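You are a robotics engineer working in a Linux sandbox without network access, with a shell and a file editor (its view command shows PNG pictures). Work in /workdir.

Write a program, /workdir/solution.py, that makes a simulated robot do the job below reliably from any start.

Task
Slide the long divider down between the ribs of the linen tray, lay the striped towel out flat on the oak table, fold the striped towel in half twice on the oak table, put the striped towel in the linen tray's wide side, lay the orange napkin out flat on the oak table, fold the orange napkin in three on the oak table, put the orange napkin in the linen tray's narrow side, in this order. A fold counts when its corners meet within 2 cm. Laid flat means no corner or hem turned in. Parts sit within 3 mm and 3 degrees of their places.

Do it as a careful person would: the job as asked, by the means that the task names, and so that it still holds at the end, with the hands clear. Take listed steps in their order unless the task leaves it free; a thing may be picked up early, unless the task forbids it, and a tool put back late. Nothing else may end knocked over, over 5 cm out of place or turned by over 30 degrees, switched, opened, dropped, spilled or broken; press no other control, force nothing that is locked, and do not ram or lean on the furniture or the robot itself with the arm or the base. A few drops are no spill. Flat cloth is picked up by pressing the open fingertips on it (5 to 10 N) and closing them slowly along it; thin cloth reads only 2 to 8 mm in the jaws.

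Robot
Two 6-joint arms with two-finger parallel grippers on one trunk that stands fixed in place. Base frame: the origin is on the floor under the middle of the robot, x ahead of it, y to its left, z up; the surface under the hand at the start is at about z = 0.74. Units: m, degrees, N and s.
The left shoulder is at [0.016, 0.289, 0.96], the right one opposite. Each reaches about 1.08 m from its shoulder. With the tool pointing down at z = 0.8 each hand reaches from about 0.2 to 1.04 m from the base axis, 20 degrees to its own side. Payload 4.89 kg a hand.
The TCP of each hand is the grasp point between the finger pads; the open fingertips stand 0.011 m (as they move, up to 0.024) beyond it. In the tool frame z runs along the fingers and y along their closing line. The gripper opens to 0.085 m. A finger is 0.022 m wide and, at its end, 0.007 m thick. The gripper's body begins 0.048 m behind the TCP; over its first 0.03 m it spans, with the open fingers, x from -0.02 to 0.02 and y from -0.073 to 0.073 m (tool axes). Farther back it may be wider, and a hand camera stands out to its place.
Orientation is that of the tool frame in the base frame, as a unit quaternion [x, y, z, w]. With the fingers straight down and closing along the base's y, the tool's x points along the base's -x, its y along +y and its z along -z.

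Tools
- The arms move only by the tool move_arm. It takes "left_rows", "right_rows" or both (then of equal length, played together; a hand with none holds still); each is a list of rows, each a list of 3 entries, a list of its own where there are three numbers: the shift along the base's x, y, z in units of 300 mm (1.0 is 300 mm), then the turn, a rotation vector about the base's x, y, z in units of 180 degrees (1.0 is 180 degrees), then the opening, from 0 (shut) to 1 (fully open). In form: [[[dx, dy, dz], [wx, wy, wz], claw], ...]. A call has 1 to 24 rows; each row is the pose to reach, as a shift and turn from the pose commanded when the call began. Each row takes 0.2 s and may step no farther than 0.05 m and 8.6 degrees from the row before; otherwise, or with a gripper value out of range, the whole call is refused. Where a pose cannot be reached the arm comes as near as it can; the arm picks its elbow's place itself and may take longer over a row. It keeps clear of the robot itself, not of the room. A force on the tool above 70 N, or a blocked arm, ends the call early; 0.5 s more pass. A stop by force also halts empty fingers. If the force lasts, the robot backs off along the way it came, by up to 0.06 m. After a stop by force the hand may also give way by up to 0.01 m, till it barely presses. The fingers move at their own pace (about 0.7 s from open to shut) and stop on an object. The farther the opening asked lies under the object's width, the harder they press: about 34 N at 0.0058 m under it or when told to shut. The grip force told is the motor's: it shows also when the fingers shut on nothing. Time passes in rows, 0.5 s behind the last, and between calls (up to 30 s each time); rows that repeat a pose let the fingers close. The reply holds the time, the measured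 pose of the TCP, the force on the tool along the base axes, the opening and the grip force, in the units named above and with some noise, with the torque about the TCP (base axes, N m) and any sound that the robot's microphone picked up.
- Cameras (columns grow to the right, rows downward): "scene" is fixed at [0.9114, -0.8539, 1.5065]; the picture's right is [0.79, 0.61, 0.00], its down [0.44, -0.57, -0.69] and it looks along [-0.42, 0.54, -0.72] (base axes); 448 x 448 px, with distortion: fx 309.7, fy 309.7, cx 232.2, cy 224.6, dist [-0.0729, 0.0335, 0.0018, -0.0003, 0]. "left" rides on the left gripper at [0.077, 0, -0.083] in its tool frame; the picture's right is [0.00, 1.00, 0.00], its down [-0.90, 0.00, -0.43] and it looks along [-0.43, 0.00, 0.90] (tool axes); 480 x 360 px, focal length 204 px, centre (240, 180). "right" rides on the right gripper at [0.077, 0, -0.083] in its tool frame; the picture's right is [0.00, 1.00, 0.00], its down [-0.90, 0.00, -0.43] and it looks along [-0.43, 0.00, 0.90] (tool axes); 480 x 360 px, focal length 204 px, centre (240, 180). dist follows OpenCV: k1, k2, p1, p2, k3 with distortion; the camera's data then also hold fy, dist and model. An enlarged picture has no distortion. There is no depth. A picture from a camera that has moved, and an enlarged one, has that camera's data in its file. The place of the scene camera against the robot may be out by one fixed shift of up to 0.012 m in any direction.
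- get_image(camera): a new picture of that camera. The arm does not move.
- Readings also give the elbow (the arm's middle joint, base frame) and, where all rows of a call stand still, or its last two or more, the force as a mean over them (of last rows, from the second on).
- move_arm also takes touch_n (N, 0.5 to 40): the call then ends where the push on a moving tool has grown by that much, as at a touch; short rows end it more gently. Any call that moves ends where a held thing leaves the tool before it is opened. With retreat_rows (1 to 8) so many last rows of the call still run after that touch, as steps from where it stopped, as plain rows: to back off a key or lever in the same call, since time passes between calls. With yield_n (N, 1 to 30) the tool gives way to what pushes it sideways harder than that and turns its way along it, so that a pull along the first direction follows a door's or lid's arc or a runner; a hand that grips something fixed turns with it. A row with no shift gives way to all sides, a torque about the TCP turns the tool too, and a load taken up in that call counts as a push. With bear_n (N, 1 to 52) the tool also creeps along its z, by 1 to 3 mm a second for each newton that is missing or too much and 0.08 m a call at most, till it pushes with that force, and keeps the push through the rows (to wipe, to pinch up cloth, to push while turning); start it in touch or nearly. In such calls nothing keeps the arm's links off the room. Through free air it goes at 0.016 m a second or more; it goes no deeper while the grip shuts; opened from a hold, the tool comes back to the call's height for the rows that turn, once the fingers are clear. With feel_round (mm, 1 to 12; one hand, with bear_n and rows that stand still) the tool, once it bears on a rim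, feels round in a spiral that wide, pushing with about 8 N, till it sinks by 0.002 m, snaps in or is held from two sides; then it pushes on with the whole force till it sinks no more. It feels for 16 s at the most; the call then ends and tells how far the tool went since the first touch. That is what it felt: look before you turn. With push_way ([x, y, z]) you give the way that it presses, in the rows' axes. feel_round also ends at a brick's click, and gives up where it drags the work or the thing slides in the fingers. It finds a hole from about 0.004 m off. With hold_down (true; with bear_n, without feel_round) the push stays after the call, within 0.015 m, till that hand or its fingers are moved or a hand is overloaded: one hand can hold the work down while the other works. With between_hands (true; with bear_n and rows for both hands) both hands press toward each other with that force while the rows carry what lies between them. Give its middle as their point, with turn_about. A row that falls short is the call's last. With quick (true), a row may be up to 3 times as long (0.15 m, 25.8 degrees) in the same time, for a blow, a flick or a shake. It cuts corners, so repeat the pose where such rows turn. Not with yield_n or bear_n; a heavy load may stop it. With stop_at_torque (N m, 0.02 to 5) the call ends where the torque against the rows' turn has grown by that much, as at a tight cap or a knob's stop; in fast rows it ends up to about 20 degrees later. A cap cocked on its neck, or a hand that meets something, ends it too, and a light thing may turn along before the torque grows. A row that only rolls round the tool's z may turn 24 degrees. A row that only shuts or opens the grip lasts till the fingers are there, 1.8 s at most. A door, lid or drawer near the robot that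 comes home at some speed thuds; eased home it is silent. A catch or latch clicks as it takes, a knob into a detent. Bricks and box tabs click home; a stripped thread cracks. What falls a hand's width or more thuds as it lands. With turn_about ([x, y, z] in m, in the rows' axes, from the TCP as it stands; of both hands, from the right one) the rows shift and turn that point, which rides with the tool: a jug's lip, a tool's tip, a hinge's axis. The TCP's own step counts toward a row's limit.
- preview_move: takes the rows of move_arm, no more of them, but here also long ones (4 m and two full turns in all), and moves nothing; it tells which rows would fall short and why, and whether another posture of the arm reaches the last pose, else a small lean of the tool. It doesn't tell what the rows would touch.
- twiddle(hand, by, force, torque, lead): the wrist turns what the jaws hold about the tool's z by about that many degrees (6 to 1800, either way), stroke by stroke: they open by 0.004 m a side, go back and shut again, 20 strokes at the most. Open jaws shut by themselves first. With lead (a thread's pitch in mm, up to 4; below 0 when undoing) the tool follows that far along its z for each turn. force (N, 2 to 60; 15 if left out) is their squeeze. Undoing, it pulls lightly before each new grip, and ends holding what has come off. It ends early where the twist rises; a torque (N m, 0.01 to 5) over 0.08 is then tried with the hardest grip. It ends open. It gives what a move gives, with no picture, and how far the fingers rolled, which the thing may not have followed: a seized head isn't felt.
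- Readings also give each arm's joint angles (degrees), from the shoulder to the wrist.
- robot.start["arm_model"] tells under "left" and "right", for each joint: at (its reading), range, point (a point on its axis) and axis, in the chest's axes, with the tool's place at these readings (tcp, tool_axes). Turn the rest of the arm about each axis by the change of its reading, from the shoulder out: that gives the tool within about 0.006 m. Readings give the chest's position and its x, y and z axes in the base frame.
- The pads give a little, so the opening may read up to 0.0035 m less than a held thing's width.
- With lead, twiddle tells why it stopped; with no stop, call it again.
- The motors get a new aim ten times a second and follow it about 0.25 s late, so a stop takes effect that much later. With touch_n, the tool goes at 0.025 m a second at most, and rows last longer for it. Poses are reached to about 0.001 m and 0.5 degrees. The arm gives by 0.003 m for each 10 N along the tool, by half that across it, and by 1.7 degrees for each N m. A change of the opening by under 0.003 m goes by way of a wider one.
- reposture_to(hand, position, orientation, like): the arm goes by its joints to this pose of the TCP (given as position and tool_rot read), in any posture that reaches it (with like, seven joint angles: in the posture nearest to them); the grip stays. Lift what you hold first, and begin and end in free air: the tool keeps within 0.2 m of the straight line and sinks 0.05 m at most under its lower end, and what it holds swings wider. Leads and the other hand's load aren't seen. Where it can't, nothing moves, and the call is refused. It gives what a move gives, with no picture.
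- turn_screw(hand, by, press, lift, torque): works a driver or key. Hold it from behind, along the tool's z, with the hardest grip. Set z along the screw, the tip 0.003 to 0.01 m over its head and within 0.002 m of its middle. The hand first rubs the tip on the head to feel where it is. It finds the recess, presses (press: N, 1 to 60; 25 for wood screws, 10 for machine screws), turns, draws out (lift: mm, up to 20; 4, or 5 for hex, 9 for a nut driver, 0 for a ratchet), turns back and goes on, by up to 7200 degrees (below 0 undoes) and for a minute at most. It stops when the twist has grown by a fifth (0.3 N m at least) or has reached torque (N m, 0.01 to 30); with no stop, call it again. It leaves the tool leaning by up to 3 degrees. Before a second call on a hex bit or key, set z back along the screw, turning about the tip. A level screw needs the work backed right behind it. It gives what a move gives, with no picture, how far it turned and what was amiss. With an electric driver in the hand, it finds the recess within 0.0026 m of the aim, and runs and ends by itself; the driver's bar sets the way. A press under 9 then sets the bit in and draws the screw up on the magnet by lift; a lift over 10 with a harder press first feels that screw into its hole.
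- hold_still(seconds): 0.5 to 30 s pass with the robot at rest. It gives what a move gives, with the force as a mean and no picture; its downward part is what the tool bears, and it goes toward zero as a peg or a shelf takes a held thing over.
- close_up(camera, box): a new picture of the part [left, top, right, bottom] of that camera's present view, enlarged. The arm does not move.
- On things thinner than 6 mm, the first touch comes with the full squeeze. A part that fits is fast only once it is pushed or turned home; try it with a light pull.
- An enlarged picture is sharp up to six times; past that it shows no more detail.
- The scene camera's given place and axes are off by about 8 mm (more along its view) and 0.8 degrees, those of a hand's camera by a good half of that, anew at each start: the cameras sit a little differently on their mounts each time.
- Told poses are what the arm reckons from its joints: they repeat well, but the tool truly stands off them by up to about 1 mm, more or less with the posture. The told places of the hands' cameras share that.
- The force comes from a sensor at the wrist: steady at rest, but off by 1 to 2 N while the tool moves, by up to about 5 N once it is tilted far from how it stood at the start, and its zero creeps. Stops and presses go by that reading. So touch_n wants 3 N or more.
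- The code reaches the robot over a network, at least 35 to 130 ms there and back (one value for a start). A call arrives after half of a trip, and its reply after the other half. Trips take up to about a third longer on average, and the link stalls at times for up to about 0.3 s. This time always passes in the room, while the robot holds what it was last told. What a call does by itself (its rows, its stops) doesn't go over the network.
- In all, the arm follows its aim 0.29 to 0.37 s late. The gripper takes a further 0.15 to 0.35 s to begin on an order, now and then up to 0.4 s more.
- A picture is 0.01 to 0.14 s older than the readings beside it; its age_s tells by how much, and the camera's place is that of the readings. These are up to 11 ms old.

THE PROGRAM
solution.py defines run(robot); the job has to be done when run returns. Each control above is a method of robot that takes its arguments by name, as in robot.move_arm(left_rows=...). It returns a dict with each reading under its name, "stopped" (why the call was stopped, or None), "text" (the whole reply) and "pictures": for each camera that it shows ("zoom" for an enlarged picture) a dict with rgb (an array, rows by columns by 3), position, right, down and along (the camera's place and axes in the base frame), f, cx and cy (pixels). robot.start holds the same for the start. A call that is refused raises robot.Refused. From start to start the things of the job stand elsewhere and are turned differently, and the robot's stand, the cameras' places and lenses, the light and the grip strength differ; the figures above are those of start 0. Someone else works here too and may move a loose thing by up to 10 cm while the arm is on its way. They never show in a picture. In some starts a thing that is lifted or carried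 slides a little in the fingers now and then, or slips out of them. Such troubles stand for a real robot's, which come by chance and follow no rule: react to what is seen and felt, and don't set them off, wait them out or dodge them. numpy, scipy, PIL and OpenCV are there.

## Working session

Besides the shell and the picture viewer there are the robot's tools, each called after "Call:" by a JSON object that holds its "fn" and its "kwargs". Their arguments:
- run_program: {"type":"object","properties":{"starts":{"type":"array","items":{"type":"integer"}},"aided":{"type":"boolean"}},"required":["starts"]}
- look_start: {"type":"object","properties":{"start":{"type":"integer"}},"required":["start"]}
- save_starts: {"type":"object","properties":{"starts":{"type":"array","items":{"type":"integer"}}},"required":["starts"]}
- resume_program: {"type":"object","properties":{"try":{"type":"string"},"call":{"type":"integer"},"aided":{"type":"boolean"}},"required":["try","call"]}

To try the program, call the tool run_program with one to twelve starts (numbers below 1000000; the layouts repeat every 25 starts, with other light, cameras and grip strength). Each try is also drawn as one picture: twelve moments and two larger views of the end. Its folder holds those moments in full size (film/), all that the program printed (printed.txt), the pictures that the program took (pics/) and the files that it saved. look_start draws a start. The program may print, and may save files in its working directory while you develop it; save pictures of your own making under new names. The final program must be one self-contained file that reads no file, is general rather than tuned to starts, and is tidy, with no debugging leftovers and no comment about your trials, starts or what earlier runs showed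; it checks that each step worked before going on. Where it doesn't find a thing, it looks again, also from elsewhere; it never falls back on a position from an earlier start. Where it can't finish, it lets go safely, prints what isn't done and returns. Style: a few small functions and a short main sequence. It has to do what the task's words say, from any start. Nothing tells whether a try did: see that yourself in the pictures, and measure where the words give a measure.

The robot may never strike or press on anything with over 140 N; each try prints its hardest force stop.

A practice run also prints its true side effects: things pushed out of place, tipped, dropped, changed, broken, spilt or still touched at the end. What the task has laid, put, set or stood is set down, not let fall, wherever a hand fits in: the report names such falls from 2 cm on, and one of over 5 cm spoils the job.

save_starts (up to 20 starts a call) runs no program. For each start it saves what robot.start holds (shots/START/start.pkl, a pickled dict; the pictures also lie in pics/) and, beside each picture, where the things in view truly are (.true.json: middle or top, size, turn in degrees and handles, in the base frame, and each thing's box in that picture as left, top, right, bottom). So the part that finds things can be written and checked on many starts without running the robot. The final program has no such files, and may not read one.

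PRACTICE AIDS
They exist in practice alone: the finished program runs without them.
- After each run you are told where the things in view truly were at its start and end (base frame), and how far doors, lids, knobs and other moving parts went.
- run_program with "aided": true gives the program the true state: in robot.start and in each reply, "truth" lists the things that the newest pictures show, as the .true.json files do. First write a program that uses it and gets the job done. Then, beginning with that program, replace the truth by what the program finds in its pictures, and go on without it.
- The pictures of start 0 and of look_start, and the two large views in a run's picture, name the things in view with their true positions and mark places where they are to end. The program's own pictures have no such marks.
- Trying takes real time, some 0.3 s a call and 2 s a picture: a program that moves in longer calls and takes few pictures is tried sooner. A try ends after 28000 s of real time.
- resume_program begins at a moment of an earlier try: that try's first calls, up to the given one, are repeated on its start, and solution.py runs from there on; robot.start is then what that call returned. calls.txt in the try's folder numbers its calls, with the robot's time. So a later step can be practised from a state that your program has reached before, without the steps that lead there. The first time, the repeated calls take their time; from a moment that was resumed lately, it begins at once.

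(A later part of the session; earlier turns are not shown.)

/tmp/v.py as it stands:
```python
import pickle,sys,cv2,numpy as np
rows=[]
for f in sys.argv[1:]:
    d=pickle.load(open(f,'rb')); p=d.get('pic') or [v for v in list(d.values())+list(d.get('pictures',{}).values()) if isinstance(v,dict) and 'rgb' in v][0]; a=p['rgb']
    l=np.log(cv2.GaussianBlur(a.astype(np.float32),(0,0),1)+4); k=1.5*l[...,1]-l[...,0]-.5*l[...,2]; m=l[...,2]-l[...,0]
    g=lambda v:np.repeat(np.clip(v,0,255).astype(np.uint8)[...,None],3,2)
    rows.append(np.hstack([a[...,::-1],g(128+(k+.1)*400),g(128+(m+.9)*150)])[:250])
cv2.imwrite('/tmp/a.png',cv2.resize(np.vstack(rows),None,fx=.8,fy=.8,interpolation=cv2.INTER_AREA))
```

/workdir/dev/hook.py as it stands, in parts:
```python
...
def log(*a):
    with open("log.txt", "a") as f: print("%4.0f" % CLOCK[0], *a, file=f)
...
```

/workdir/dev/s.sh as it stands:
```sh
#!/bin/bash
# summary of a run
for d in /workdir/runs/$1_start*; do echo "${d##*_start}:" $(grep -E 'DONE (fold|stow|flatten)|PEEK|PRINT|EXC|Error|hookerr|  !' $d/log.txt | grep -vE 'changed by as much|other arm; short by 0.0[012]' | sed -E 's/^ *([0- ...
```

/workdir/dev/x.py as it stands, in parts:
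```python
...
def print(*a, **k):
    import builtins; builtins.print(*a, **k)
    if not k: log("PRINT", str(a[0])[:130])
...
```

Call:
{"fn": "run_program", "kwargs": {"starts": [25,30,36,39,41,42,43,47,48,49,33,4], "aided": true}}

```text
start 25: the program ran to its end; ended at 692 s after 401 calls; force stops 0; side effects: none; picture: runs/069_start25/film.png
truly, at the start (base frame, m): linen tray middle [0.591, 0.185, 0.762], turned -92.0 degrees; long divider middle [0.626, 0.418, 0.777], turned 0.0 degrees; striped towel middle [0.74, -0.418, 0.745], its own corners [[0.664, -0.274, 0.741], [0.654, -0.557, 0.741], [0.856, -0.56, 0.741], [0.835, -0.274, 0.741]], 48% lying open; oak table top [0.58, 0.02, 0.74], turned -90.0 degrees; linen tray's wide side top [0.593, 0.256, 0.745], turned -92.0 degrees; orange napkin middle [0.71, -0.145, 0.748], its own corners [[0.571, -0.144, 0.742], [0.813, -0.228, 0.741], [0.861, -0.11, 0.741], [0.604, -0.048, 0.741]], 45% lying open; linen tray's narrow side top [0.589, 0.084, 0.745], turned -92.0 degrees; divider stand middle [0.626, 0.418, 0.755], turned 0.0 degrees
truly, at the end (base frame, m): linen tray middle [0.592, 0.185, 0.762], turned -92.0 degrees; long divider middle [0.591, 0.155, 0.77], turned -2.0 degrees; striped towel middle [0.582, 0.26, 0.749], its own corners [[0.473, 0.323, 0.755], [0.478, 0.322, 0.749], [0.47, 0.324, 0.747], [0.475, 0.327, 0.746]], 27% lying open; oak table top [0.58, 0.02, 0.74], turned -90.0 degrees; linen tray's wide side top [0.594, 0.256, 0.745], turned -92.0 degrees; orange napkin middle [0.597, 0.081, 0.748], its own corners [[0.457, 0.053, 0.766], [0.723, 0.028, 0.747], [0.737, 0.129, 0.746], [0.459, 0.129, 0.746]], 39% lying open; linen tray's narrow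 side top [0.589, 0.084, 0.745], turned -92.0 degrees; teal t-shirt middle [0.389, -0.759, 0.773], its own corners (two of the hem, then the upper outer ends) [[0.434, -0.753, 0.743], [0.393, -0.746, 0.741], [0.342, -0.686, 0.741], [0.408, -0.861, 0.741]], the middle of its top edge [0.335, -0.773, 0.747], 21% lying open; folded yellow t-shirt middle [0.665, -0.754, 0.771], turned -89.0 degrees; folded yellow t-shirt middle [0.675, -0.75, 0.75], turned -91.0 degrees
The job is done.

start 30: the program ran to its end; ended at 663 s after 405 calls; force stops 0; side effects: none; picture: runs/069_start30/film.png
truly, at the start (base frame, m): linen tray middle [0.619, 0.294, 0.762], turned -88.0 degrees; long divider middle [0.621, 0.555, 0.777], turned 7.0 degrees; striped towel middle [0.739, -0.323, 0.745], its own corners [[0.673, -0.175, 0.741], [0.64, -0.459, 0.741], [0.848, -0.471, 0.741], [0.842, -0.185, 0.741]], 49% lying open; oak table top [0.58, 0.12, 0.74], turned -90.0 degrees; linen tray's wide side top [0.617, 0.365, 0.745], turned -88.0 degrees; orange napkin middle [0.796, -0.032, 0.744], its own corners [[0.66, -0.022, 0.741], [0.907, -0.104, 0.741], [0.946, 0.018, 0.741], [0.688, 0.065, 0.741]], 52% lying open; linen tray's narrow side top [0.623, 0.193, 0.745], turned -88.0 degrees; divider stand middle [0.621, 0.555, 0.755], turned 7.0 degrees; folded yellow t-shirt middle [0.665, -0.654, 0.771], turned -89.0 degrees; folded yellow t-shirt middle [0.675, -0.65, 0.75], turned -91.0 degrees
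truly, at the end (base frame, m): linen tray middle [0.619, 0.295, 0.762], turned -88.0 degrees; long divider middle [0.62, 0.265, 0.77], turned 2.0 degrees; striped towel middle [0.611, 0.371, 0.749], its own corners [[0.499, 0.423, 0.754], [0.503, 0.427, 0.749], [0.491, 0.427, 0.748], [0.496, 0.428, 0.746]], 27% lying open; oak table top [0.58, 0.12, 0.74], turned -90.0 degrees; linen tray's wide side top [0.616, 0.366, 0.745], turned -88.0 degrees; orange napkin middle [0.632, 0.193, 0.748], its own corners [[0.493, 0.152, 0.773], [0.764, 0.161, 0.76], [0.773, 0.239, 0.746], [0.495, 0.238, 0.746]], 37% lying open; linen tray's narrow side top [0.623, 0.194, 0.745], turned -88.0 degrees; teal t-shirt middle [0.389, -0.659, 0.773], its own corners (two of the hem, then the upper outer ends) [[0.434, -0.653, 0.743], [0.393, -0.646, 0.741], [0.342, -0.586, 0.741], [0.408, -0.761, 0.741]], the middle of its top edge [0.335, -0.673, 0.747], 21% lying open; folded yellow t-shirt middle [0.665, -0.654, 0.771], turned -89.0 degrees; folded yellow t-shirt middle [0.675, -0.65, 0.75], turned -91.0 degrees
The job is done.

start 36: the program ran to its end; ended at 652 s after 389 calls; force stops 0; side effects: none; picture: runs/069_start36/film.png
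truly, at the start (base frame, m): linen tray middle [0.593, 0.337, 0.762], turned -91.0 degrees; long divider middle [0.626, 0.596, 0.777], turned 2.0 degrees; striped towel middle [0.777, -0.282, 0.745], its own corners [[0.708, -0.136, 0.741], [0.687, -0.421, 0.741], [0.89, -0.427, 0.741], [0.875, -0.141, 0.741]], 48% lying open; oak table top [0.58, 0.17, 0.74], turned -90.0 degrees; linen tray's wide side top [0.594, 0.408, 0.745], turned -91.0 degrees; orange napkin middle [0.724, -0.026, 0.744], its own corners [[0.587, -0.043, 0.741], [0.846, -0.077, 0.741], [0.861, 0.052, 0.741], [0.599, 0.048, 0.741]], 52% lying open; linen tray's narrow side top [0.59, 0.236, 0.745], turned -91.0 degrees; divider stand middle [0.626, 0.596, 0.755], turned 2.0 degrees
truly, at the end (base frame, m): linen tray middle [0.593, 0.337, 0.762], turned -91.0 degrees; long divider middle [0.593, 0.308, 0.77], turned -1.0 degrees; striped towel middle [0.585, 0.41, 0.749], its own corners [[0.478, 0.478, 0.752], [0.483, 0.478, 0.749], [0.473, 0.476, 0.747], [0.476, 0.477, 0.746]], 27% lying open; oak table top [0.58, 0.17, 0.74], turned -90.0 degrees; linen tray's wide side top [0.594, 0.408, 0.745], turned -91.0 degrees; orange napkin middle [0.597, 0.234, 0.749], its own corners [[0.456, 0.201, 0.764], [0.726, 0.189, 0.76], [0.741, 0.264, 0.746], [0.462, 0.286, 0.746]], 36% lying open; linen tray's narrow side top [0.591, 0.236, 0.745], turned -91.0 degrees; teal t-shirt middle [0.389, -0.609, 0.773], its own corners (two of the hem, then the upper outer ends) [[0.434, -0.603, 0.743], [0.393, -0.597, 0.741], [0.342, -0.537, 0.741], [0.408, -0.711, 0.741]], the middle of its top edge [0.335, -0.623, 0.747], 21% lying open; folded yellow t-shirt middle [0.665, -0.605, 0.771], turned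 -89.0 degrees; folded yellow t-shirt middle [0.675, -0.601, 0.75], turned -91.0 degrees
The job is done.

start 39: the program ran to its end; ended at 709 s after 405 calls; force stops 0; side effects: none; picture: runs/069_start39/film.png
truly, at the start (base frame, m): linen tray middle [0.704, 0.284, 0.762], turned -87.0 degrees; long divider middle [0.755, 0.558, 0.777], turned -4.0 degrees; striped towel middle [0.879, -0.327, 0.745], its own corners [[0.797, -0.188, 0.741], [0.8, -0.471, 0.741], [1.002, -0.462, 0.741], [0.966, -0.179, 0.741]], 48% lying open; oak table top [0.68, 0.12, 0.74], turned -90.0 degrees; linen tray's wide side top [0.7, 0.355, 0.745], turned -87.0 degrees; orange napkin middle [0.869, -0.046, 0.744], its own corners [[0.745, -0.105, 0.741], [1.001, -0.054, 0.741], [0.974, 0.072, 0.741], [0.726, -0.015, 0.741]], 52% lying open; linen tray's narrow side top [0.709, 0.183, 0.745], turned -87.0 degrees; divider stand middle [0.755, 0.558, 0.755], turned -4.0 degrees
truly, at the end (base frame, m): linen tray middle [0.704, 0.284, 0.762], turned -87.0 degrees; long divider middle [0.706, 0.254, 0.77], turned 3.0 degrees; striped towel middle [0.685, 0.357, 0.749], its own corners [[0.571, 0.413, 0.753], [0.572, 0.409, 0.749], [0.567, 0.409, 0.747], [0.572, 0.413, 0.746]], 27% lying open; oak table top [0.68, 0.12, 0.74], turned -90.0 degrees; linen tray's wide side top [0.7, 0.354, 0.745], turned -87.0 degrees; orange napkin middle [0.715, 0.177, 0.749], its own corners [[0.577, 0.134, 0.762], [0.848, 0.144, 0.755], [0.856, 0.213, 0.746], [0.577, 0.218, 0.746]], 34% lying open; linen tray's narrow side top [0.71, 0.183, 0.745], turned -87.0 degrees; teal t-shirt middle [0.489, -0.659, 0.773], its own corners (two of the hem, then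 the upper outer ends) [[0.534, -0.653, 0.743], [0.493, -0.647, 0.741], [0.442, -0.587, 0.741], [0.508, -0.761, 0.741]], the middle of its top edge [0.435, -0.673, 0.747], 21% lying open; folded yellow t-shirt middle [0.765, -0.655, 0.771], turned -89.0 degrees; folded yellow t-shirt middle [0.775, -0.651, 0.75], turned -91.0 degrees
The job is done.

start 41: the program ran to its end; ended at 656 s after 408 calls; force stops 0; side effects: none; picture: runs/069_start41/film.png
truly, at the start (base frame, m): linen tray middle [0.608, 0.237, 0.762], turned -93.0 degrees; long divider middle [0.651, 0.505, 0.777], turned 7.0 degrees; striped towel middle [0.689, -0.384, 0.745], its own corners [[0.619, -0.238, 0.741], [0.597, -0.521, 0.741], [0.799, -0.53, 0.741], [0.79, -0.245, 0.741]], 48% lying open; oak table top [0.58, 0.07, 0.74], turned -90.0 degrees; linen tray's wide side top [0.611, 0.308, 0.745], turned -93.0 degrees; orange napkin middle [0.72, -0.139, 0.744], its own corners [[0.59, -0.184, 0.741], [0.851, -0.162, 0.741], [0.839, -0.035, 0.741], [0.583, -0.091, 0.741]], 52% lying open; linen tray's narrow side top [0.604, 0.136, 0.745], turned -93.0 degrees
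truly, at the end (base frame, m): linen tray middle [0.607, 0.238, 0.762], turned -93.0 degrees; long divider middle [0.606, 0.208, 0.77], turned -3.0 degrees; striped towel middle [0.598, 0.311, 0.749], its own corners [[0.497, 0.381, 0.753], [0.501, 0.382, 0.749], [0.487, 0.382, 0.747], [0.492, 0.384, 0.746]], 27% lying open; oak table top [0.58, 0.07, 0.74], turned -90.0 degrees; linen tray's wide side top [0.61, 0.309, 0.745], turned -93.0 degrees; orange napkin middle [0.606, 0.136, 0.749], its own corners [[0.466, 0.1, 0.752], [0.74, 0.091, 0.758], [0.749, 0.166, 0.746], [0.471, 0.186, 0.746]], 35% lying open; linen tray's narrow side top [0.603, 0.137, 0.745], turned -93.0 degrees; teal t-shirt middle [0.389, -0.709, 0.773], its own corners (two of the hem, then the upper outer ends) [[0.434, -0.703, 0.743], [0.393, -0.697, 0.741], [0.342, -0.637, 0.741], [0.408, -0.811, 0.741]], the middle of its top edge [0.335, -0.723, 0.747], 21% lying open; folded yellow t-shirt middle [0.665, -0.705, 0.771], turned -89.0 degrees; folded yellow t-shirt middle [0.675, -0.701, 0.75], turned -91.0 degrees
The job is done.

start 42: the program ran to its end; ended at 615 s after 365 calls; force stops 0; side effects: none; picture: runs/069_start42/film.png
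truly, at the start (base frame, m): linen tray middle [0.67, 0.183, 0.762], turned -89.0 degrees; long divider middle [0.7, 0.442, 0.777], turned 4.0 degrees; striped towel middle [0.834, -0.421, 0.745], its own corners [[0.764, -0.274, 0.741], [0.741, -0.557, 0.741], [0.942, -0.567, 0.741], [0.934, -0.281, 0.741]], 48% lying open; oak table top [0.63, 0.02, 0.74], turned -90.0 degrees; linen tray's wide side top [0.669, 0.254, 0.745], turned -89.0 degrees; orange napkin middle [0.839, -0.152, 0.744], its own corners [[0.71, -0.199, 0.741], [0.969, -0.174, 0.741], [0.956, -0.045, 0.741], [0.7, -0.106, 0.741]], 53% lying open; linen tray's narrow side top [0.671, 0.082, 0.745], turned -89.0 degrees; divider stand middle [0.7, 0.442, 0.755], turned 4.0 degrees
truly, at the end (base frame, m): linen tray middle [0.67, 0.183, 0.762], turned -89.0 degrees; long divider middle [0.671, 0.153, 0.77], turned 1.0 degrees; striped towel middle [0.659, 0.256, 0.749], its own corners [[0.55, 0.322, 0.753], [0.552, 0.321, 0.751], [0.547, 0.318, 0.747], [0.551, 0.321, 0.746]], 27% lying open; oak table top [0.63, 0.02, 0.74], turned -90.0 degrees; linen tray's wide side top [0.67, 0.254, 0.745], turned -89.0 degrees; orange napkin middle [0.68, 0.078, 0.748], its own corners [[0.536, 0.048, 0.76], [0.807, 0.024, 0.747], [0.818, 0.131, 0.746], [0.539, 0.116, 0.746]], 38% lying open; linen tray's narrow side top [0.672, 0.082, 0.745], turned -89.0 degrees; teal t-shirt middle [0.439, -0.759, 0.773], its own corners (two of the hem, then the upper outer ends) [[0.484, -0.753, 0.743], [0.443, -0.746, 0.741], [0.392, -0.686, 0.741], [0.458, -0.861, 0.741]], the middle of its top edge [0.385, -0.773, 0.747], 21% lying open; folded yellow t-shirt middle [0.715, -0.754, 0.771], turned -89.0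 degrees; folded yellow t-shirt middle [0.725, -0.75, 0.75], turned -91.0 degrees
The job is done.

start 43: the program ran to its end; ended at 634 s after 365 calls; force stops 0; side effects: none; picture: runs/069_start43/film.png
truly, at the start (base frame, m): linen tray middle [0.676, 0.291, 0.762], turned -90.0 degrees; long divider middle [0.683, 0.549, 0.777], turned 8.0 degrees; striped towel middle [0.85, -0.319, 0.745], its own corners [[0.779, -0.174, 0.741], [0.76, -0.457, 0.741], [0.961, -0.465, 0.741], [0.949, -0.179, 0.741]], 48% lying open; oak table top [0.63, 0.12, 0.74], turned -90.0 degrees; linen tray's wide side top [0.677, 0.362, 0.745], turned -90.0 degrees; orange napkin middle [0.82, -0.038, 0.744], its own corners [[0.682, -0.043, 0.741], [0.938, -0.099, 0.741], [0.964, 0.027, 0.741], [0.702, 0.046, 0.741]], 52% lying open; linen tray's narrow side top [0.675, 0.19, 0.745], turned -90.0 degrees; divider stand middle [0.683, 0.549, 0.755], turned 8.0 degrees
truly, at the end (base frame, m): linen tray middle [0.675, 0.29, 0.762], turned -90.0 degrees; long divider middle [0.675, 0.259, 0.77], turned 0.0 degrees; striped towel middle [0.661, 0.362, 0.749], its own corners [[0.549, 0.426, 0.752], [0.55, 0.422, 0.748], [0.549, 0.421, 0.747], [0.554, 0.423, 0.746]], 27% lying open; oak table top [0.63, 0.12, 0.74], turned -90.0 degrees; linen tray's wide side top [0.676, 0.361, 0.745], turned -90.0 degrees; orange napkin middle [0.681, 0.181, 0.748], its own corners [[0.538, 0.152, 0.763], [0.807, 0.129, 0.748], [0.821, 0.231, 0.746], [0.543, 0.225, 0.746]], 39% lying open; linen tray's narrow side top [0.675, 0.189, 0.745], turned -90.0 degrees; teal t-shirt middle [0.439, -0.659, 0.773], its own corners (two of the hem, then the upper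 outer ends) [[0.484, -0.653, 0.743], [0.443, -0.647, 0.741], [0.392, -0.587, 0.741], [0.458, -0.761, 0.741]], the middle of its top edge [0.385, -0.673, 0.747], 21% lying open; folded yellow t-shirt middle [0.715, -0.655, 0.771], turned -89.0 degrees; folded yellow t-shirt middle [0.725, -0.651, 0.75], turned -91.0 degrees
The job is done.

start 47: the program ran to its end; ended at 660 s after 392 calls; force stops 0; side effects: none; picture: runs/069_start47/film.png
truly, at the start (base frame, m): linen tray middle [0.605, 0.288, 0.762], turned -89.0 degrees; long divider middle [0.655, 0.569, 0.777], turned -16.0 degrees; striped towel middle [0.717, -0.331, 0.745], its own corners [[0.639, -0.19, 0.741], [0.637, -0.474, 0.741], [0.839, -0.467, 0.741], [0.806, -0.183, 0.741]], 48% lying open; oak table top [0.58, 0.12, 0.74], turned -90.0 degrees; linen tray's wide side top [0.604, 0.359, 0.745], turned -89.0 degrees; orange napkin middle [0.76, -0.058, 0.744], its own corners [[0.623, -0.048, 0.741], [0.87, -0.132, 0.741], [0.91, -0.01, 0.741], [0.652, 0.039, 0.741]], 52% lying open; linen tray's narrow side top [0.607, 0.187, 0.745], turned -89.0 degrees; divider stand middle [0.655, 0.569, 0.755], turned -16.0 degrees; folded yellow t-shirt middle [0.665, -0.654, 0.771], turned -89.0 degrees; folded yellow t-shirt middle [0.675, -0.65, 0.75], turned -91.0 degrees
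truly, at the end (base frame, m): linen tray middle [0.605, 0.287, 0.762], turned -89.0 degrees; long divider middle [0.606, 0.257, 0.77], turned 1.0 degrees; striped towel middle [0.589, 0.36, 0.75], its own corners [[0.481, 0.425, 0.752], [0.482, 0.427, 0.751], [0.478, 0.418, 0.747], [0.483, 0.421, 0.746]], 27% lying open; oak table top [0.58, 0.12, 0.74], turned -90.0 degrees; linen tray's wide side top [0.605, 0.358, 0.745], turned -89.0 degrees; orange napkin middle [0.611, 0.184, 0.748], its own corners [[0.473, 0.144, 0.766], [0.744, 0.149, 0.762], [0.752, 0.231, 0.747], [0.474, 0.231, 0.746]], 37% lying open; linen tray's narrow side top [0.607, 0.186, 0.745], turned -89.0 degrees; teal t-shirt middle [0.389, -0.659, 0.773], its own corners (two of the hem, then the upper outer ends) [[0.434, -0.653, 0.743], [0.393, -0.646, 0.741], [0.342, -0.586, 0.741], [0.408, -0.761, 0.741]], the middle of its top edge [0.335, -0.673, 0.747], 21% lying open; folded yellow t-shirt middle [0.665, -0.654, 0.771], turned -89.0 degrees; folded yellow t-shirt middle [0.675, -0.65, 0.75], turned -91.0 degrees
The job is done.

start 48: the program ran to its end; ended at 752 s after 421 calls; force stops 0; side effects: none; picture: runs/069_start48/film.png
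truly, at the start (base frame, m): linen tray middle [0.633, 0.339, 0.762], turned -91.0 degrees; long divider middle [0.652, 0.614, 0.777], turned 1.0 degrees; striped towel middle [0.736, -0.271, 0.745], its own corners [[0.659, -0.129, 0.741], [0.651, -0.412, 0.741], [0.853, -0.412, 0.741], [0.83, -0.127, 0.741]], 48% lying open; oak table top [0.58, 0.17, 0.74], turned -90.0 degrees; linen tray's wide side top [0.633, 0.41, 0.745], turned -91.0 degrees; orange napkin middle [0.793, -0.007, 0.744], its own corners [[0.672, -0.077, 0.742], [0.926, -0.009, 0.741], [0.893, 0.116, 0.741], [0.649, 0.017, 0.741]], 53% lying open; linen tray's narrow side top [0.631, 0.238, 0.745], turned -91.0 degrees
truly, at the end (base frame, m): linen tray middle [0.632, 0.338, 0.762], turned -91.0 degrees; long divider middle [0.631, 0.307, 0.77], turned -1.0 degrees; striped towel middle [0.615, 0.413, 0.749], its own corners [[0.505, 0.481, 0.751], [0.507, 0.477, 0.748], [0.506, 0.474, 0.747], [0.511, 0.477, 0.746]], 26% lying open; oak table top [0.58, 0.17, 0.74], turned -90.0 degrees; linen tray's wide side top [0.633, 0.409, 0.745], turned -91.0 degrees; orange napkin middle [0.632, 0.234, 0.748], its own corners [[0.496, 0.19, 0.762], [0.766, 0.199, 0.755], [0.776, 0.269, 0.746], [0.498, 0.284, 0.746]], 37% lying open; linen tray's narrow side top [0.631, 0.237, 0.745], turned -91.0 degrees; teal t-shirt middle [0.389, -0.609, 0.773], its own corners (two of the hem, then the upper outer ends) [[0.434, -0.603, 0.743], [0.393, -0.597, 0.741], [0.342, -0.537, 0.741], [0.408, -0.711, 0.741]], the middle of its top edge [0.335, -0.623, 0.747], 21% lying open; folded yellow t-shirt middle [0.665, -0.605, 0.771], turned -89.0 degrees; folded yellow t-shirt middle [0.675, -0.601,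 0.75], turned -91.0 degrees
truly, parts that move: second window handle turns from 0 (shut) to 90 (open) degrees: 0 at the start, 0 to 0 on the way, 0 at the end
The job is done.

start 49: the program ran to its end; ended at 798 s after 473 calls; force stops 0; side effects: none; picture: runs/069_start49/film.png
truly, at the start (base frame, m): linen tray middle [0.629, 0.242, 0.762], turned -88.0 degrees; long divider middle [0.648, 0.487, 0.777], turned -2.0 degrees; striped towel middle [0.743, -0.378, 0.746], its own corners [[0.683, -0.227, 0.741], [0.64, -0.508, 0.741], [0.841, -0.532, 0.741], [0.853, -0.246, 0.741]], 48% lying open; oak table top [0.58, 0.07, 0.74], turned -90.0 degrees; linen tray's wide side top [0.626, 0.313, 0.745], turned -88.0 degrees; orange napkin middle [0.79, -0.083, 0.744], its own corners [[0.654, -0.078, 0.741], [0.904, -0.151, 0.741], [0.937, -0.026, 0.741], [0.677, 0.009, 0.741]], 52% lying open; linen tray's narrow side top [0.632, 0.141, 0.745], turned -88.0 degrees
truly, at the end (base frame, m): linen tray middle [0.63, 0.24, 0.762], turned -88.0 degrees; long divider middle [0.631, 0.211, 0.77], turned 2.0 degrees; striped towel middle [0.617, 0.315, 0.749], its own corners [[0.501, 0.378, 0.755], [0.506, 0.377, 0.747], [0.506, 0.37, 0.747], [0.509, 0.372, 0.746]], 27% lying open; oak table top [0.58, 0.07, 0.74], turned -90.0 degrees; linen tray's wide side top [0.628, 0.311, 0.745], turned -88.0 degrees; orange napkin middle [0.64, 0.132, 0.749], its own corners [[0.499, 0.098, 0.765], [0.769, 0.092, 0.759], [0.783, 0.167, 0.746], [0.503, 0.176, 0.746]], 37% lying open; linen tray's narrow side top [0.634, 0.14, 0.745], turned -88.0 degrees; teal t-shirt middle [0.389, -0.709, 0.773], its own corners (two of the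 hem, then the upper outer ends) [[0.434, -0.703, 0.743], [0.393, -0.697, 0.741], [0.342, -0.637, 0.741], [0.408, -0.811, 0.741]], the middle of its top edge [0.335, -0.723, 0.747], 21% lying open; folded yellow t-shirt middle [0.665, -0.705, 0.771], turned -89.0 degrees; folded yellow t-shirt middle [0.675, -0.701, 0.75], turned -91.0 degrees
The job is done.

start 33: the program ran to its end; ended at 658 s after 384 calls; force stops 0; side effects: none; picture: runs/069_start33/film.png
truly, at the start (base frame, m): linen tray middle [0.687, 0.227, 0.762], turned -91.0 degrees; long divider middle [0.716, 0.472, 0.777], turned 5.0 degrees; striped towel middle [0.834, -0.377, 0.745], its own corners [[0.768, -0.229, 0.741], [0.738, -0.511, 0.741], [0.938, -0.527, 0.741], [0.939, -0.241, 0.741]], 48% lying open; oak table top [0.63, 0.07, 0.74], turned -90.0 degrees; linen tray's wide side top [0.688, 0.298, 0.745], turned -91.0 degrees; orange napkin middle [0.799, -0.108, 0.744], its own corners [[0.672, -0.161, 0.741], [0.93, -0.124, 0.741], [0.912, 0.003, 0.741], [0.659, -0.069, 0.741]], 52% lying open; linen tray's narrow side top [0.686, 0.126, 0.745], turned -91.0 degrees
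truly, at the end (base frame, m): linen tray middle [0.688, 0.229, 0.762], turned -91.0 degrees; long divider middle [0.688, 0.199, 0.77], turned -1.0 degrees; striped towel middle [0.665, 0.304, 0.749], its own corners [[0.555, 0.367, 0.757], [0.557, 0.366, 0.749], [0.551, 0.364, 0.747], [0.556, 0.366, 0.746]], 27% lying open; oak table top [0.63, 0.07, 0.74], turned -90.0 degrees; linen tray's wide side top [0.689, 0.3, 0.745], turned -91.0 degrees; orange napkin middle [0.695, 0.125, 0.749], its own corners [[0.551, 0.091, 0.762], [0.821, 0.08, 0.75], [0.837, 0.164, 0.746], [0.559, 0.168, 0.746]], 36% lying open; linen tray's narrow side top [0.686, 0.128, 0.745], turned -91.0 degrees; teal t-shirt middle [0.439, -0.709, 0.773], its own corners (two of the hem, then the upper outer ends) [[0.484, -0.703, 0.743], [0.443, -0.697, 0.741], [0.392, -0.637, 0.741], [0.458, -0.811, 0.741]], the middle of its top edge [0.385, -0.723, 0.747], 21% lying open; folded yellow t-shirt middle [0.715, -0.705, 0.771], turned -89.0 degrees; folded yellow t-shirt middle [0.725, -0.701, 0.75], turned -91.0 degrees
The job is done.

start 4: the program ran to its end; ended at 252 s after 211 calls; force stops 0; side effects: none; picture: runs/069_start4/film.png
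truly, at the start (base frame, m): linen tray middle [0.746, 0.24, 0.762], turned -91.0 degrees; long divider middle [0.795, 0.512, 0.777], turned 10.0 degrees; striped towel middle [0.93, -0.379, 0.745], its own corners [[0.862, -0.232, 0.741], [0.837, -0.514, 0.741], [1.039, -0.526, 0.741], [1.032, -0.241, 0.741]], 48% lying open; oak table top [0.73, 0.07, 0.74], turned -90.0 degrees; linen tray's wide side top [0.747, 0.311, 0.745], turned -91.0 degrees; orange napkin middle [0.899, -0.093, 0.744], its own corners [[0.763, -0.097, 0.741], [1.018, -0.153, 0.741], [1.043, -0.027, 0.741], [0.78, -0.009, 0.741]], 52% lying open; linen tray's narrow side top [0.745, 0.139, 0.745], turned -91.0 degrees
truly, at the end (base frame, m): linen tray middle [0.749, 0.239, 0.762], turned -90.0 degrees; long divider middle [0.752, 0.204, 0.805], turned -1.0 degrees; striped towel middle [0.93, -0.379, 0.745], its own corners [[0.862, -0.232, 0.741], [0.837, -0.514, 0.741], [1.039, -0.526, 0.741], [1.032, -0.241, 0.741]], 48% lying open; oak table top [0.73, 0.07, 0.74], turned -90.0 degrees; linen tray's wide side top [0.75, 0.31, 0.745], turned -90.0 degrees; orange napkin middle [0.899, -0.093, 0.744], its own corners [[0.763, -0.097, 0.741], [1.018, -0.153, 0.741], [1.043, -0.027, 0.741], [0.78, -0.009, 0.741]], 52% lying open; linen tray's narrow side top [0.749, 0.138, 0.745], turned -90.0 degrees; divider stand middle [0.795, 0.511, 0.755], turned 10.0 degrees
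Trying again: the divider slipped out of the fingers.
Stopped: the divider does not go between the ribs. Not done: sliding the divider in, making room for the towel, fetching the towel, laying the towel flat, turning the towel, folding the towel once, folding the towel again, turning the folded towel, putting the towel in the wide side, fetching the napkin, laying the napkin flat, folding the napkin in three, putting the napkin in the narrow side.
```

```bash
cd /workdir; bash dev/s.sh 069;  for d in runs/069_start*; do echo ${d##*start} $(grep -E "bite|hem|[0-9] pinch" $d/log.txt | cut -c5-); done
```

```text
25: 274 fl 1.0|324 F1 E[[-2,-8],[2,-7]]|387 F2 E[[4,9],[1,9],[7,2]]max9|grip D[6,2,3,10]|over D[6,3,2,17]|held D[11,4,2,18]|499 stow E[[-2,-4],[3,-5],[-5,-3]]max8 x[-126,96]y[-77,84]top26|584 fl 1.0|614 F3 H[79,93]lat[3,10]in[4,6,2,2]|grip H[77,92]lat[6,10]|over D[76,86]|held H[75,101]lat[1,16]|692 stow H[76,101]lat[2,14]in[5,2,-1,3] x[-132,146]y[-58,48]top26| 692 The job is done.|
30: 250 fl 1.0|298 F1 E[[-2,-6],[3,-6]]|357 F2 E[[-1,9],[-3,6],[6,2]]max10|grip D[9,3,8,7]|over D[3,5,4,40]|held D[11,5,6,23]|473 stow E[[2,-5],[7,-2],[-5,0]]max12 x[-123,108]y[-78,86]top27|559 fl 1.0|588 F3 H[85,95]lat[7,9]in[6,5,0,1]|grip H[84,94]lat[5,11]|over D[86,79]|held H[84,78]lat[-3,11]|663 stow H[86,78]lat[2,9]in[1,8,0,1] x[-131,152]y[-49,47]top33| 663 The job is done.|
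33: 206 fl 1.0|256 F1 E[[-1,-7],[2,-7]]|315 F2 E[[1,6],[-1,7],[7,1]]max10|grip D[8,4,4,15]|over D[12,1,6,23]|held D[8,2,3,15]|465 stow E[[-1,1],[1,0],[-5,-2]]max6 x[-139,85]y[-79,85]top31|550 fl 1.0|580 F3 H[77,107]lat[13,38]in[8,-16,2,2]|grip H[73,107]lat[17,27]|over D[75,81]|held H[72,84]lat[4,16]|658 stow H[77,84]lat[7,15]in[6,1,2,3] x[-135,150]y[-49,40]top23| 658 The job is done.|
36: 244 fl 1.0|294 F1 E[[-1,-8],[1,-7]]|352 F2 E[[2,6],[-1,5],[7,1]]max9|grip D[10,2,8,4]|over D[19,13,11,14]|held D[13,4,5,7]|464 stow E[[2,1],[7,1],[-3,-1]]max10 x[-127,98]y[-76,79]top29|544 fl 1.0|573 F3 H[87,89]lat[1,8]in[2,5,-1,1]|grip H[75,86]lat[2,11]|over D[82,77]|held H[83,76]lat[-4,9]|652 stow H[85,76]lat[-1,9]in[1,12,2,3] x[-133,151]y[-56,47]top25| 652 The job is done.|
39: 263 fl 1.0|315 F1 E[[-1,-8],[1,-8]]|374 F2 E[[4,6],[4,9],[8,1]]max9|grip D[8,3,6,10]|over D[8,2,4,19]|held D[8,4,4,12]|496 stow E[[-1,0],[0,-4],[-5,-3]]max6 x[-129,94]y[-79,83]top30|595 fl 1.0|626 F3 H[86,86]lat[-3,4]in[3,6,3,1]|grip H[71,87]lat[1,7]|over D[80,74]|held H[81,69]lat[-10,6]|708 stow H[84,69]lat[-2,7]in[1,21,12,2] x[-135,142]y[-66,43]top25| 708 The job is done.|
4: 64 Trying again: the divider slipped out of the fingers.| 139 ! left hand out of reach, : row 12 (row 12: joint 3 at its end (1 is at the shoulder); short by 0.005| 246 Stopped: the divider does not go between the ribs. Not done: sliding the divider in, making room for the towel, fetching the towel|
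41: 230 fl 1.0|278 F1 E[[-2,-7],[2,-7]]|339 F2 E[[-3,6],[-4,4],[7,1]]max11|grip D[9,3,8,7]|over D[4,6,5,22]|held D[15,6,7,8]|460 stow E[[5,-3],[9,-2],[-5,-2]]max14 x[-131,97]y[-75,77]top28|552 fl 1.0|580 F3 H[86,90]lat[1,2]in[3,5,1,0]|grip H[80,89]lat[-1,5]|over D[80,75]|held H[81,75]lat[0,4]|656 stow H[86,75]lat[-1,4]in[-2,11,7,2] x[-134,146]y[-53,42]top24| 656 The job is done.|
42: 205 fl 1.0|251 F1 E[[-1,-8],[1,-7]]|310 F2 E[[2,3],[1,4],[7,1]]max7|grip D[3,2,6,5]|over D[9,5,7,10]|held D[10,2,3,6]|423 stow E[[-1,1],[1,0],[-4,-3]]max6 x[-127,98]y[-78,79]top30|512 fl 1.0|540 F3 H[74,88]lat[4,8]in[8,5,0,5]|grip H[68,87]lat[11,8]|over D[65,97]|held H[64,106]lat[6,17]|615 stow H[68,106]lat[7,17]in[12,-1,-1,13] x[-136,147]y[-59,47]top25| 615 The job is done.|
43: 212 fl 1.0|262 F1 E[[0,-6],[2,-7]]|320 F2 E[[4,1],[2,3],[7,1]]max7|grip D[11,1,6,5]|over D[14,9,10,15]|held D[12,1,1,12]|435 stow E[[-5,3],[-4,-1],[-5,-2]]max6 x[-126,97]y[-79,83]top29|524 fl 1.0|554 F3 H[76,89]lat[6,11]in[7,6,1,4]|grip H[71,87]lat[16,10]|over D[71,92]|held H[66,101]lat[-5,17]|634 stow H[73,102]lat[7,16]in[10,4,-4,2] x[-136,147]y[-61,45]top23| 634 The job is done.|
47: 206 fl 0.99|254 F1 E[[-4,-9],[2,-8]]|311 F2 E[[9,1],[3,-3],[9,1]]max9|grip D[8,7,5,10]|over D[7,7,7,23]|held D[6,5,5,19]|423 stow E[[-2,4],[-1,6],[-5,-3]]max10 x[-123,97]y[-82,78]top35|556 fl 1.0|584 F3 H[85,90]lat[3,8]in[5,9,-1,-1]|grip H[83,90]lat[2,8]|over D[85,77]|held H[86,82]lat[0,10]|660 stow H[87,82]lat[1,8]in[3,6,-2,0] x[-132,148]y[-45,45]top26| 660 The job is done.|
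48: 265 fl 1.0|315 F1 E[[0,-7],[2,-7]]|377 F2 E[[7,1],[5,3],[7,1]]max7|grip D[5,1,2,9]|over D[16,8,8,16]|held D[7,1,2,13]|505 stow E[[-6,4],[-4,0],[-5,-3]]max7 x[-128,95]y[-78,83]top32|643 fl 1.0|674 F3 H[87,82]lat[-3,4]in[3,7,0,1]|grip H[83,82]lat[-2,6]|over D[85,71]|held H[87,70]lat[-7,8]|752 stow H[94,70]lat[-3,6]in[4,18,8,1] x[-134,139]y[-53,47]top24| 752 The job is done.|
49: 338 fl 1.0|389 F1 E[[-2,-6],[3,-6]]|451 F2 E[[9,4],[6,7],[6,2]]max10|grip D[13,3,4,7]|over D[15,5,5,21]|held D[12,3,4,12]|582 stow E[[-7,7],[-2,5],[-3,-2]]max10 x[-125,102]y[-79,84]top27|689 fl 0.98|720 F3 H[80,88]lat[1,8]in[2,6,1,6]|grip H[76,88]lat[5,7]|over D[76,85]|held H[74,75]lat[-6,12]|798 stow H[78,75]lat[1,12]in[4,14,3,3] x[-137,149]y[-63,42]top26| 798 The job is done.|
25 pinch [2.8,2.5] bite 2.5 over [21,21] [19,23] bite 4.0 over [27,21] [10,28] pinch [1.9,1.9] hem [18,-7] [1,0] hem [14,-7] [0,-3] bite 2.8 over [41,37] [20,21]
30 pinch [2.4,2.4] bite 2.4 over [23,23] [19,24] bite 3.6 over [31,17] [13,31] pinch [1.9,1.9] hem [12,0] [-1,1] hem [14,0] [-3,1] bite 2.4 over [39,31] [22,24]
33 pinch [3.0,3.0] bite 2.2 over [21,23] [19,23] bite 4.1 over [37,33] [26,46] pinch [1.9,1.9] hem [22,-2] [1,1] hem [18,-5] [1,3] bite 2.2 over [39,27] [18,27]
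36 pinch [2.3,2.0] bite 2.3 over [21,23] [17,21] bite 4.1 over [27,21] [16,30] pinch [2.3,2.0] hem [16,-3] [0,1] hem [14,-3] [-2,-4] bite 2.3 over [35,33] [25,28]
39 pinch [2.8,2.3] bite 2.3 over [21,23] [17,24] bite 3.9 over [31,21] [16,27] pinch [2.3,2.1] hem [18,-2] [1,-2] hem [14,-7] [-2,-3] bite 2.3 over [31,33] [25,31]
4
41 pinch [2.9,2.9] bite 2.9 over [25,21] [18,24] bite 4.4 over [27,23] [17,32] pinch [2.3,2.0] hem [16,-3] [-3,3] hem [14,-4] [-2,-1] bite 2.9 over [33,37] [29,34]
42 pinch [2.8,2.5] bite 2.5 over [23,21] [18,22] bite 4.3 over [29,21] [15,29] pinch [2.5,2.5] hem [20,-2] [3,-3] hem [16,-1] [1,0] bite 2.8 over [33,33] [18,22]
43 pinch [3.0,3.0] bite 2.2 over [25,23] [18,22] bite 4.4 over [33,19] [14,27] pinch [1.9,1.9] hem [16,0] [0,-3] hem [12,-4] [-1,-3] bite 2.2 over [33,31] [17,23]
47 pinch [2.9,2.9] bite 2.9 over [17,21] [13,19] bite 4.4 over [31,13] [4,28] pinch [2.1,2.3] hem [14,-1] [-2,0] hem [10,-3] [-1,1] bite 2.3 over [41,31] [23,25]
48 pinch [2.5,2.8] bite 2.5 over [25,23] [21,25] bite 4.0 over [27,23] [13,24] pinch [1.9,1.9] hem [14,0] [-1,0] hem [14,1] [1,1] bite 2.5 over [33,29] [20,26]
49 pinch [2.4,2.4] bite 2.9 over [27,23] [22,27] bite 4.5 over [23,29] [16,24] pinch [2.4,1.9] hem [12,0] [0,-2] hem [20,0] [2,-1] bite 2.4 over [31,33] [19,21]
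```

```bash
cd /workdir && awk '$1>=55' runs/069_start4/log.txt | cut -c1-130 | head -90; python3 dev/v.py 069 'fold_in_three|stow' 33,39,42,48
```

```text
  64 RAISE carry Again('the divider slipped out of the fingers') ['[30.0,85.2]', '[8.0,85.2]', '[0.0,85.2]']
  64 PRINT Trying again: the divider slipped out of the fingers.
  84 fit D 46 6 4 [31.1,383.9,-9.0][-3.45,-1.48,-2.17] 0.41
  84 fit D 46 6 4 [31.1,400.1,-25.7][-89.62,0.07,-0.77] 0.79
  84 fit D 46 6 4 [31.2,383.9,-9.1][-3.49,-1.52,-2.2] 0.41
  84 fit D 46 6 4 [31.1,400.1,-25.7][90.37,0.06,-0.78] 0.80
  91   ! stopped in row 1 (left hand): the force on the tool changed by as much as was asked; the commanded pose now lies on the r
 114 fit D 55 6 4 [-209.6,394.7,-9.3][-28.39,0.11,-0.86] 0.57
 114 fit D 55 6 4 [-213.5,405.4,-25.7][-90.33,0.06,-0.89] 0.88
 114 fit D 55 6 4 [-213.5,405.4,-25.7][89.58,0.05,-0.89] 0.88
 114 fit D 55 6 4 [-213.4,405.4,-25.7][89.6,0.05,-0.89] 0.88
 124   ! stopped in row 2 (left hand): the force on the tool changed by as much as was asked; the commanded pose now lies on the r
 131 carry [-120.8,449.9,-5.1][-90.18,-0.37,-14.27] 50.0
 132   ! stopped in row 1 (left hand): the force on the tool changed by as much as was asked; the commanded pose now lies on the r
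 132 carry [-121.1,449.5,-22.5][-90.31,-0.27,-14.27] 50.0
 139   ! left hand out of reach, : row 12 (row 12: joint 3 at its end (1 is at the shoulder); short by 0.005 m and 4.0 degrees)
 152 carry [-0.5,289.1,59.6][-0.35,0.34,-0.35] 8.0
 154 fit T 60 4 2 [746.2,237.7] -0.79 0.86
 154 fit D 61 1 8 [0.2,289.1,56.0][-0.35,0.59,-0.36] 0.94
 154 fit D 63 2 4 [0.3,289.1,56.3][-0.35,0.52,-0.36] 0.95
 158 carry [-1.0,-1.0,55.2][-0.23,0.17,-0.35] 8.0
 158 fit D 64 1 8 [-0.8,-1.0,54.6][-0.23,0.19,-0.35] 0.94
 158 fit D 66 2 4 [-1.6,-1.0,54.3][-0.23,0.08,-0.35] 0.86
 166 carry [0.1,-1.8,27.9][-0.11,-0.27,-0.7] 8.0
 166 fit D 67 1 8 [2.5,-1.8,28.9][-0.11,-0.82,-0.7] 0.96
 166 fit D 69 2 4 [0.6,-1.8,28.9][-0.11,-1.16,-0.7] 0.86
 171 carry [-1.0,289.4,59.9][-0.24,0.33,-0.12] 8.0
 172 fit T 74 4 2 [746.2,237.7] -0.79 0.86
 172 fit D 75 1 8 [-0.4,289.4,61.0][-0.24,-0.06,-0.12] 0.98
 172 fit D 77 2 4 [-0.5,289.4,61.4][-0.24,-0.05,-0.12] 0.97
 176 carry [-0.6,-0.6,55.1][-0.24,0.07,-0.12] 8.0
 176 fit D 78 1 8 [-0.1,-0.6,54.6][-0.24,0.08,-0.12] 0.93
 176 fit D 80 2 4 [-1.4,-0.6,54.2][-0.24,-0.13,-0.12] 0.86
 185 carry [0.6,-0.9,27.4][-0.24,-0.71,-0.46] 8.0
 185 fit D 81 1 8 [3.0,-0.9,28.4][-0.24,-1.01,-0.46] 0.96
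 185 fit D 83 2 4 [2.1,-0.9,28.1][-0.24,-1.38,-0.46] 0.82
 189 carry [-0.4,289.8,59.9][-0.13,-0.01,-0.12] 8.0
 191 fit T 88 4 2 [746.2,237.7] -0.79 0.64
 191 fit D 89 1 8 [-0.5,289.8,60.8][-0.13,-0.4,-0.12] 0.98
 191 fit D 91 2 4 [-0.8,289.8,61.2][-0.13,-0.34,-0.12] 0.97
 195 carry [-0.2,-1.0,54.1][-0.36,0.24,-0.12] 8.0
 195 fit D 92 1 8 [-1.8,-1.0,47.2][-0.37,5.3,-0.15] 0.98
 195 fit D 94 2 4 [-2.4,-1.0,47.1][-0.37,4.96,-0.15] 0.86
 204 carry [1.0,-2.7,32.1][-0.56,0.26,-0.14] 8.0
 204 fit D 95 1 8 [2.7,-2.7,32.5][-0.56,-0.03,-0.13] 0.96
 204 fit D 97 2 4 [1.0,-2.7,32.2][-0.56,-0.32,-0.13] 0.86
 208 carry [-0.4,289.6,59.9][-0.1,0.26,-0.24] 8.0
 209 fit T 102 4 2 [746.2,237.7] -0.79 0.62
 209 fit D 103 1 8 [1.3,289.6,60.9][-0.1,0.33,-0.24] 0.98
 209 fit D 105 2 4 [1.0,289.6,61.0][-0.1,0.34,-0.24] 0.97
 214 carry [-0.6,-1.0,55.2][-0.44,0.23,-0.25] 8.0
 214 fit D 106 1 8 [-0.8,-1.0,54.2][-0.44,0.36,-0.25] 0.93
 214 fit D 108 2 4 [-2.1,-1.0,53.7][-0.44,0.16,-0.25] 0.86
 222 carry [1.5,-2.6,32.0][-0.78,-0.19,-0.48] 8.0
 222 fit D 109 1 8 [4.0,-2.7,31.8][-0.78,0.07,-0.48] 0.96
 222 fit D 111 2 4 [3.4,-2.7,32.0][-0.78,-0.2,-0.48] 0.82
 226 carry [-0.3,289.2,60.2][-0.1,-0.08,-0.13] 8.0
 228 fit T 116 4 2 [746.2,237.7] -0.79 0.42
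 230 fit T 117 1 12 [747.7,237.4] -0.39 0.98
 230 fit T 121 4 2 [747.6,236.9] -0.35 0.89
 233 fit D 123 1 8 [-0.1,290.1,61.1][-0.1,-0.08,-0.56] 0.96
 233 fit D 125 2 4 [-0.0,290.1,61.8][-0.1,-0.04,-0.56] 0.97
 237 carry [-0.6,-0.7,55.2][-0.11,0.08,-0.11] 8.0
 237 fit D 126 1 8 [-1.3,-0.7,54.0][-0.11,0.11,-0.11] 0.94
 237 fit D 128 2 4 [-2.2,-0.7,53.6][-0.11,-0.1,-0.11] 0.84
 246 carry [3.0,-1.8,32.3][-0.56,-0.21,-0.23] 8.0
 246 fit D 129 1 8 [5.2,-1.8,32.5][-0.56,-0.5,-0.22] 0.96
 246 fit D 131 2 4 [4.4,-1.8,32.7][-0.56,-0.87,-0.22] 0.80
 246 RAISE attempt Failed('the divider does not go between the ribs') ['[8.0,85.2]', '[8.0,85.2]', '[8.0,85.2]']
 246 PRINT Stopped: the divider does not go between the ribs. Not done: sliding the divider in, making room for the towel, fetchin
 247   ! stopped in row 1 (left hand): the force on the tool changed by as much as was asked; the commanded pose now lies on the r
```

View /tmp/a.png

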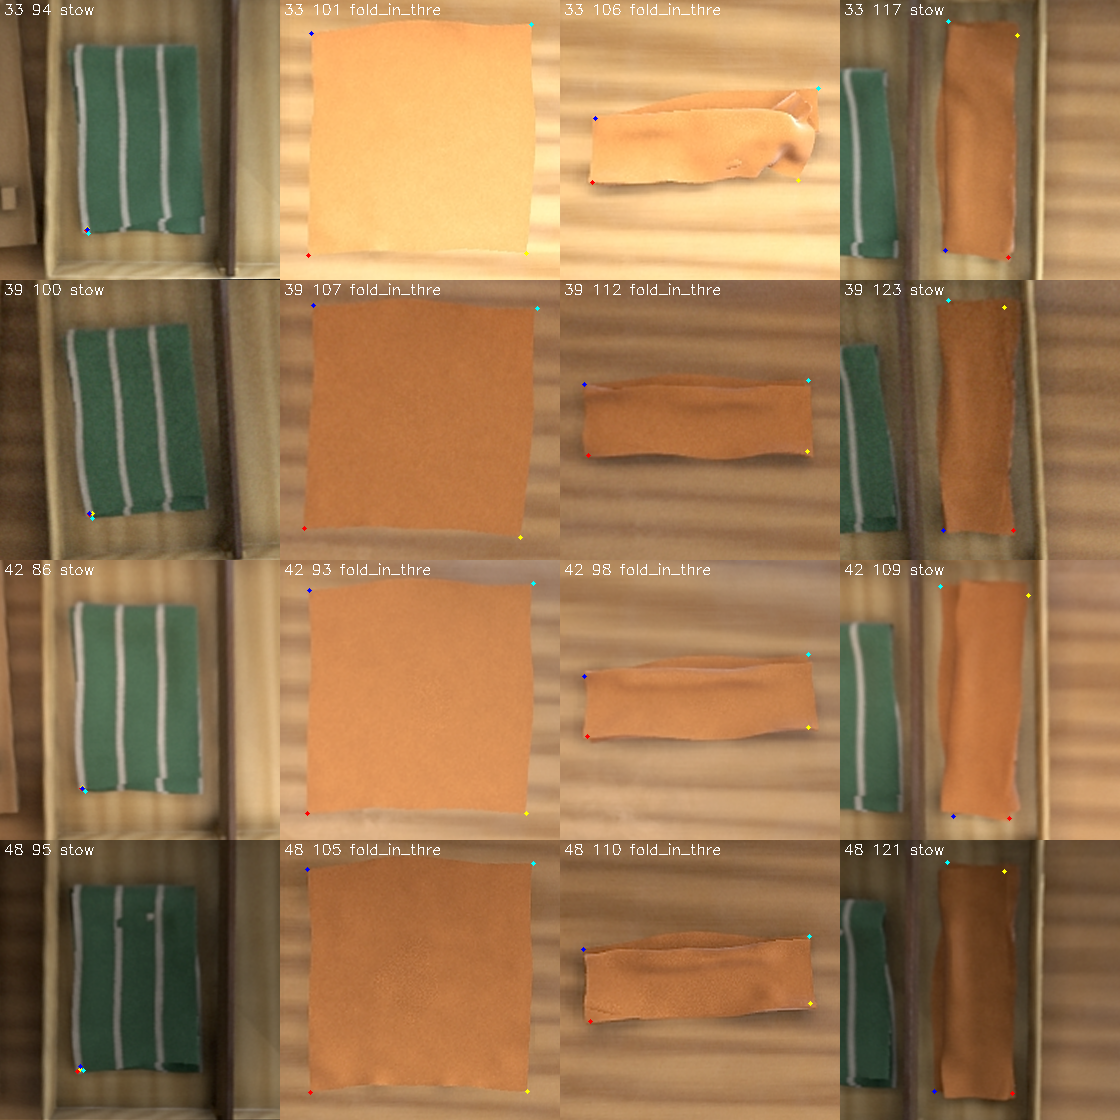

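```bash
cd /workdir && cat > /tmp/t.py <<'EOF'
import re,glob
for d in sorted(glob.glob('runs/06[489]_start*')):
    L=open(d+'/log.txt').read().split('\n')
    t=[l for l in L if ' table ' in l][0]; true=eval('['+t.split('] [')[-1])
    est=[l for l in L if ' fit T' in l and re.search(r'T \d+ \d+ 1 ',l)][0]; e=eval(est.split()[6])
    out=[]
    for i,l in enumerate(L):
        m=re.search(r'carry (\[[^\]]*\])',l)
        if m:
            p=eval(m.group(1))
            if abs(p[1])<10 and 22<p[2]<36:
                q=re.search(r'(\[[^\]]*\])(\[[^\]]*\])',L[i+2]); 
                if q: a,b=eval(q.group(1)),eval(q.group(2)); out.append((round(a[2]+3*b[1]),round(a[2]-3*b[1])))
    print(d[5:], true and (round(e[0]-true[0]*1000,1),round(e[1]-true[1]*1000,1)), out)
EOF
python3 /tmp/t.py
```

```text
064_start26 (1.9, -0.4) [(27, 26)]
064_start27 (-0.9, 0.3) [(23, 29)]
064_start28 (-0.9, 1.4) []
064_start29 (2.2, -1.2) [(26, 26)]
064_start31 (-1.9, -0.7) [(24, 29)]
064_start33 (0.3, 1.0) [(24, 28)]
064_start35 (0.4, 1.9) [(28, 24)]
064_start37 (-0.5, -2.0) [(26, 26)]
064_start38 (0.3, -0.1) [(20, 24)]
064_start4 (0.3, -2.3) [(26, 25)]
064_start40 (-3.4, -0.7) [(25, 25)]
064_start44 (-0.5, -1.4) []
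068_start25 (1.4, 0.6) [(26, 26)]
068_start30 (-0.6, 1.8) [(27, 25)]
068_start33 (0.3, 1.1) [(26, 26)]
068_start36 (-0.7, 0.1) [(26, 26)]
068_start39 (-0.2, -0.2) [(18, 38), (24, 30)]
068_start4 (0.3, -2.1) [(25, 26)]
068_start41 (-0.6, 1.6) [(28, 26)]
068_start42 (0.5, 0.3) [(25, 27)]
068_start43 (-0.3, -1.8) [(24, 28)]
068_start47 (-2.1, 0.1) [(25, 28)]
068_start48 (-0.6, -1.6) [(24, 27)]
068_start49 (0.3, -1.4) [(22, 33), (27, 27)]
069_start25 (1.5, 0.6) [(26, 26)]
069_start30 (-0.3, 1.8) [(28, 24)]
069_start33 (0.3, 1.2) [(27, 27)]
069_start36 (-0.8, 0.0) [(27, 26)]
069_start39 (-0.1, -0.2) [(27, 23)]
069_start4 (0.2, -2.3) [(25, 32), (24, 32), (31, 33), (31, 33), (30, 35)]
069_start41 (-0.6, 1.6) [(38, 16), (27, 24)]
069_start42 (0.5, 0.4) [(24, 28)]
069_start43 (-0.1, -1.8) [(27, 24)]
069_start47 (-2.1, 0.1) [(26, 27)]
069_start48 (-0.4, -1.4) [(25, 26)]
069_start49 (0.1, -1.3) [(21, 33), (25, 27)]
```

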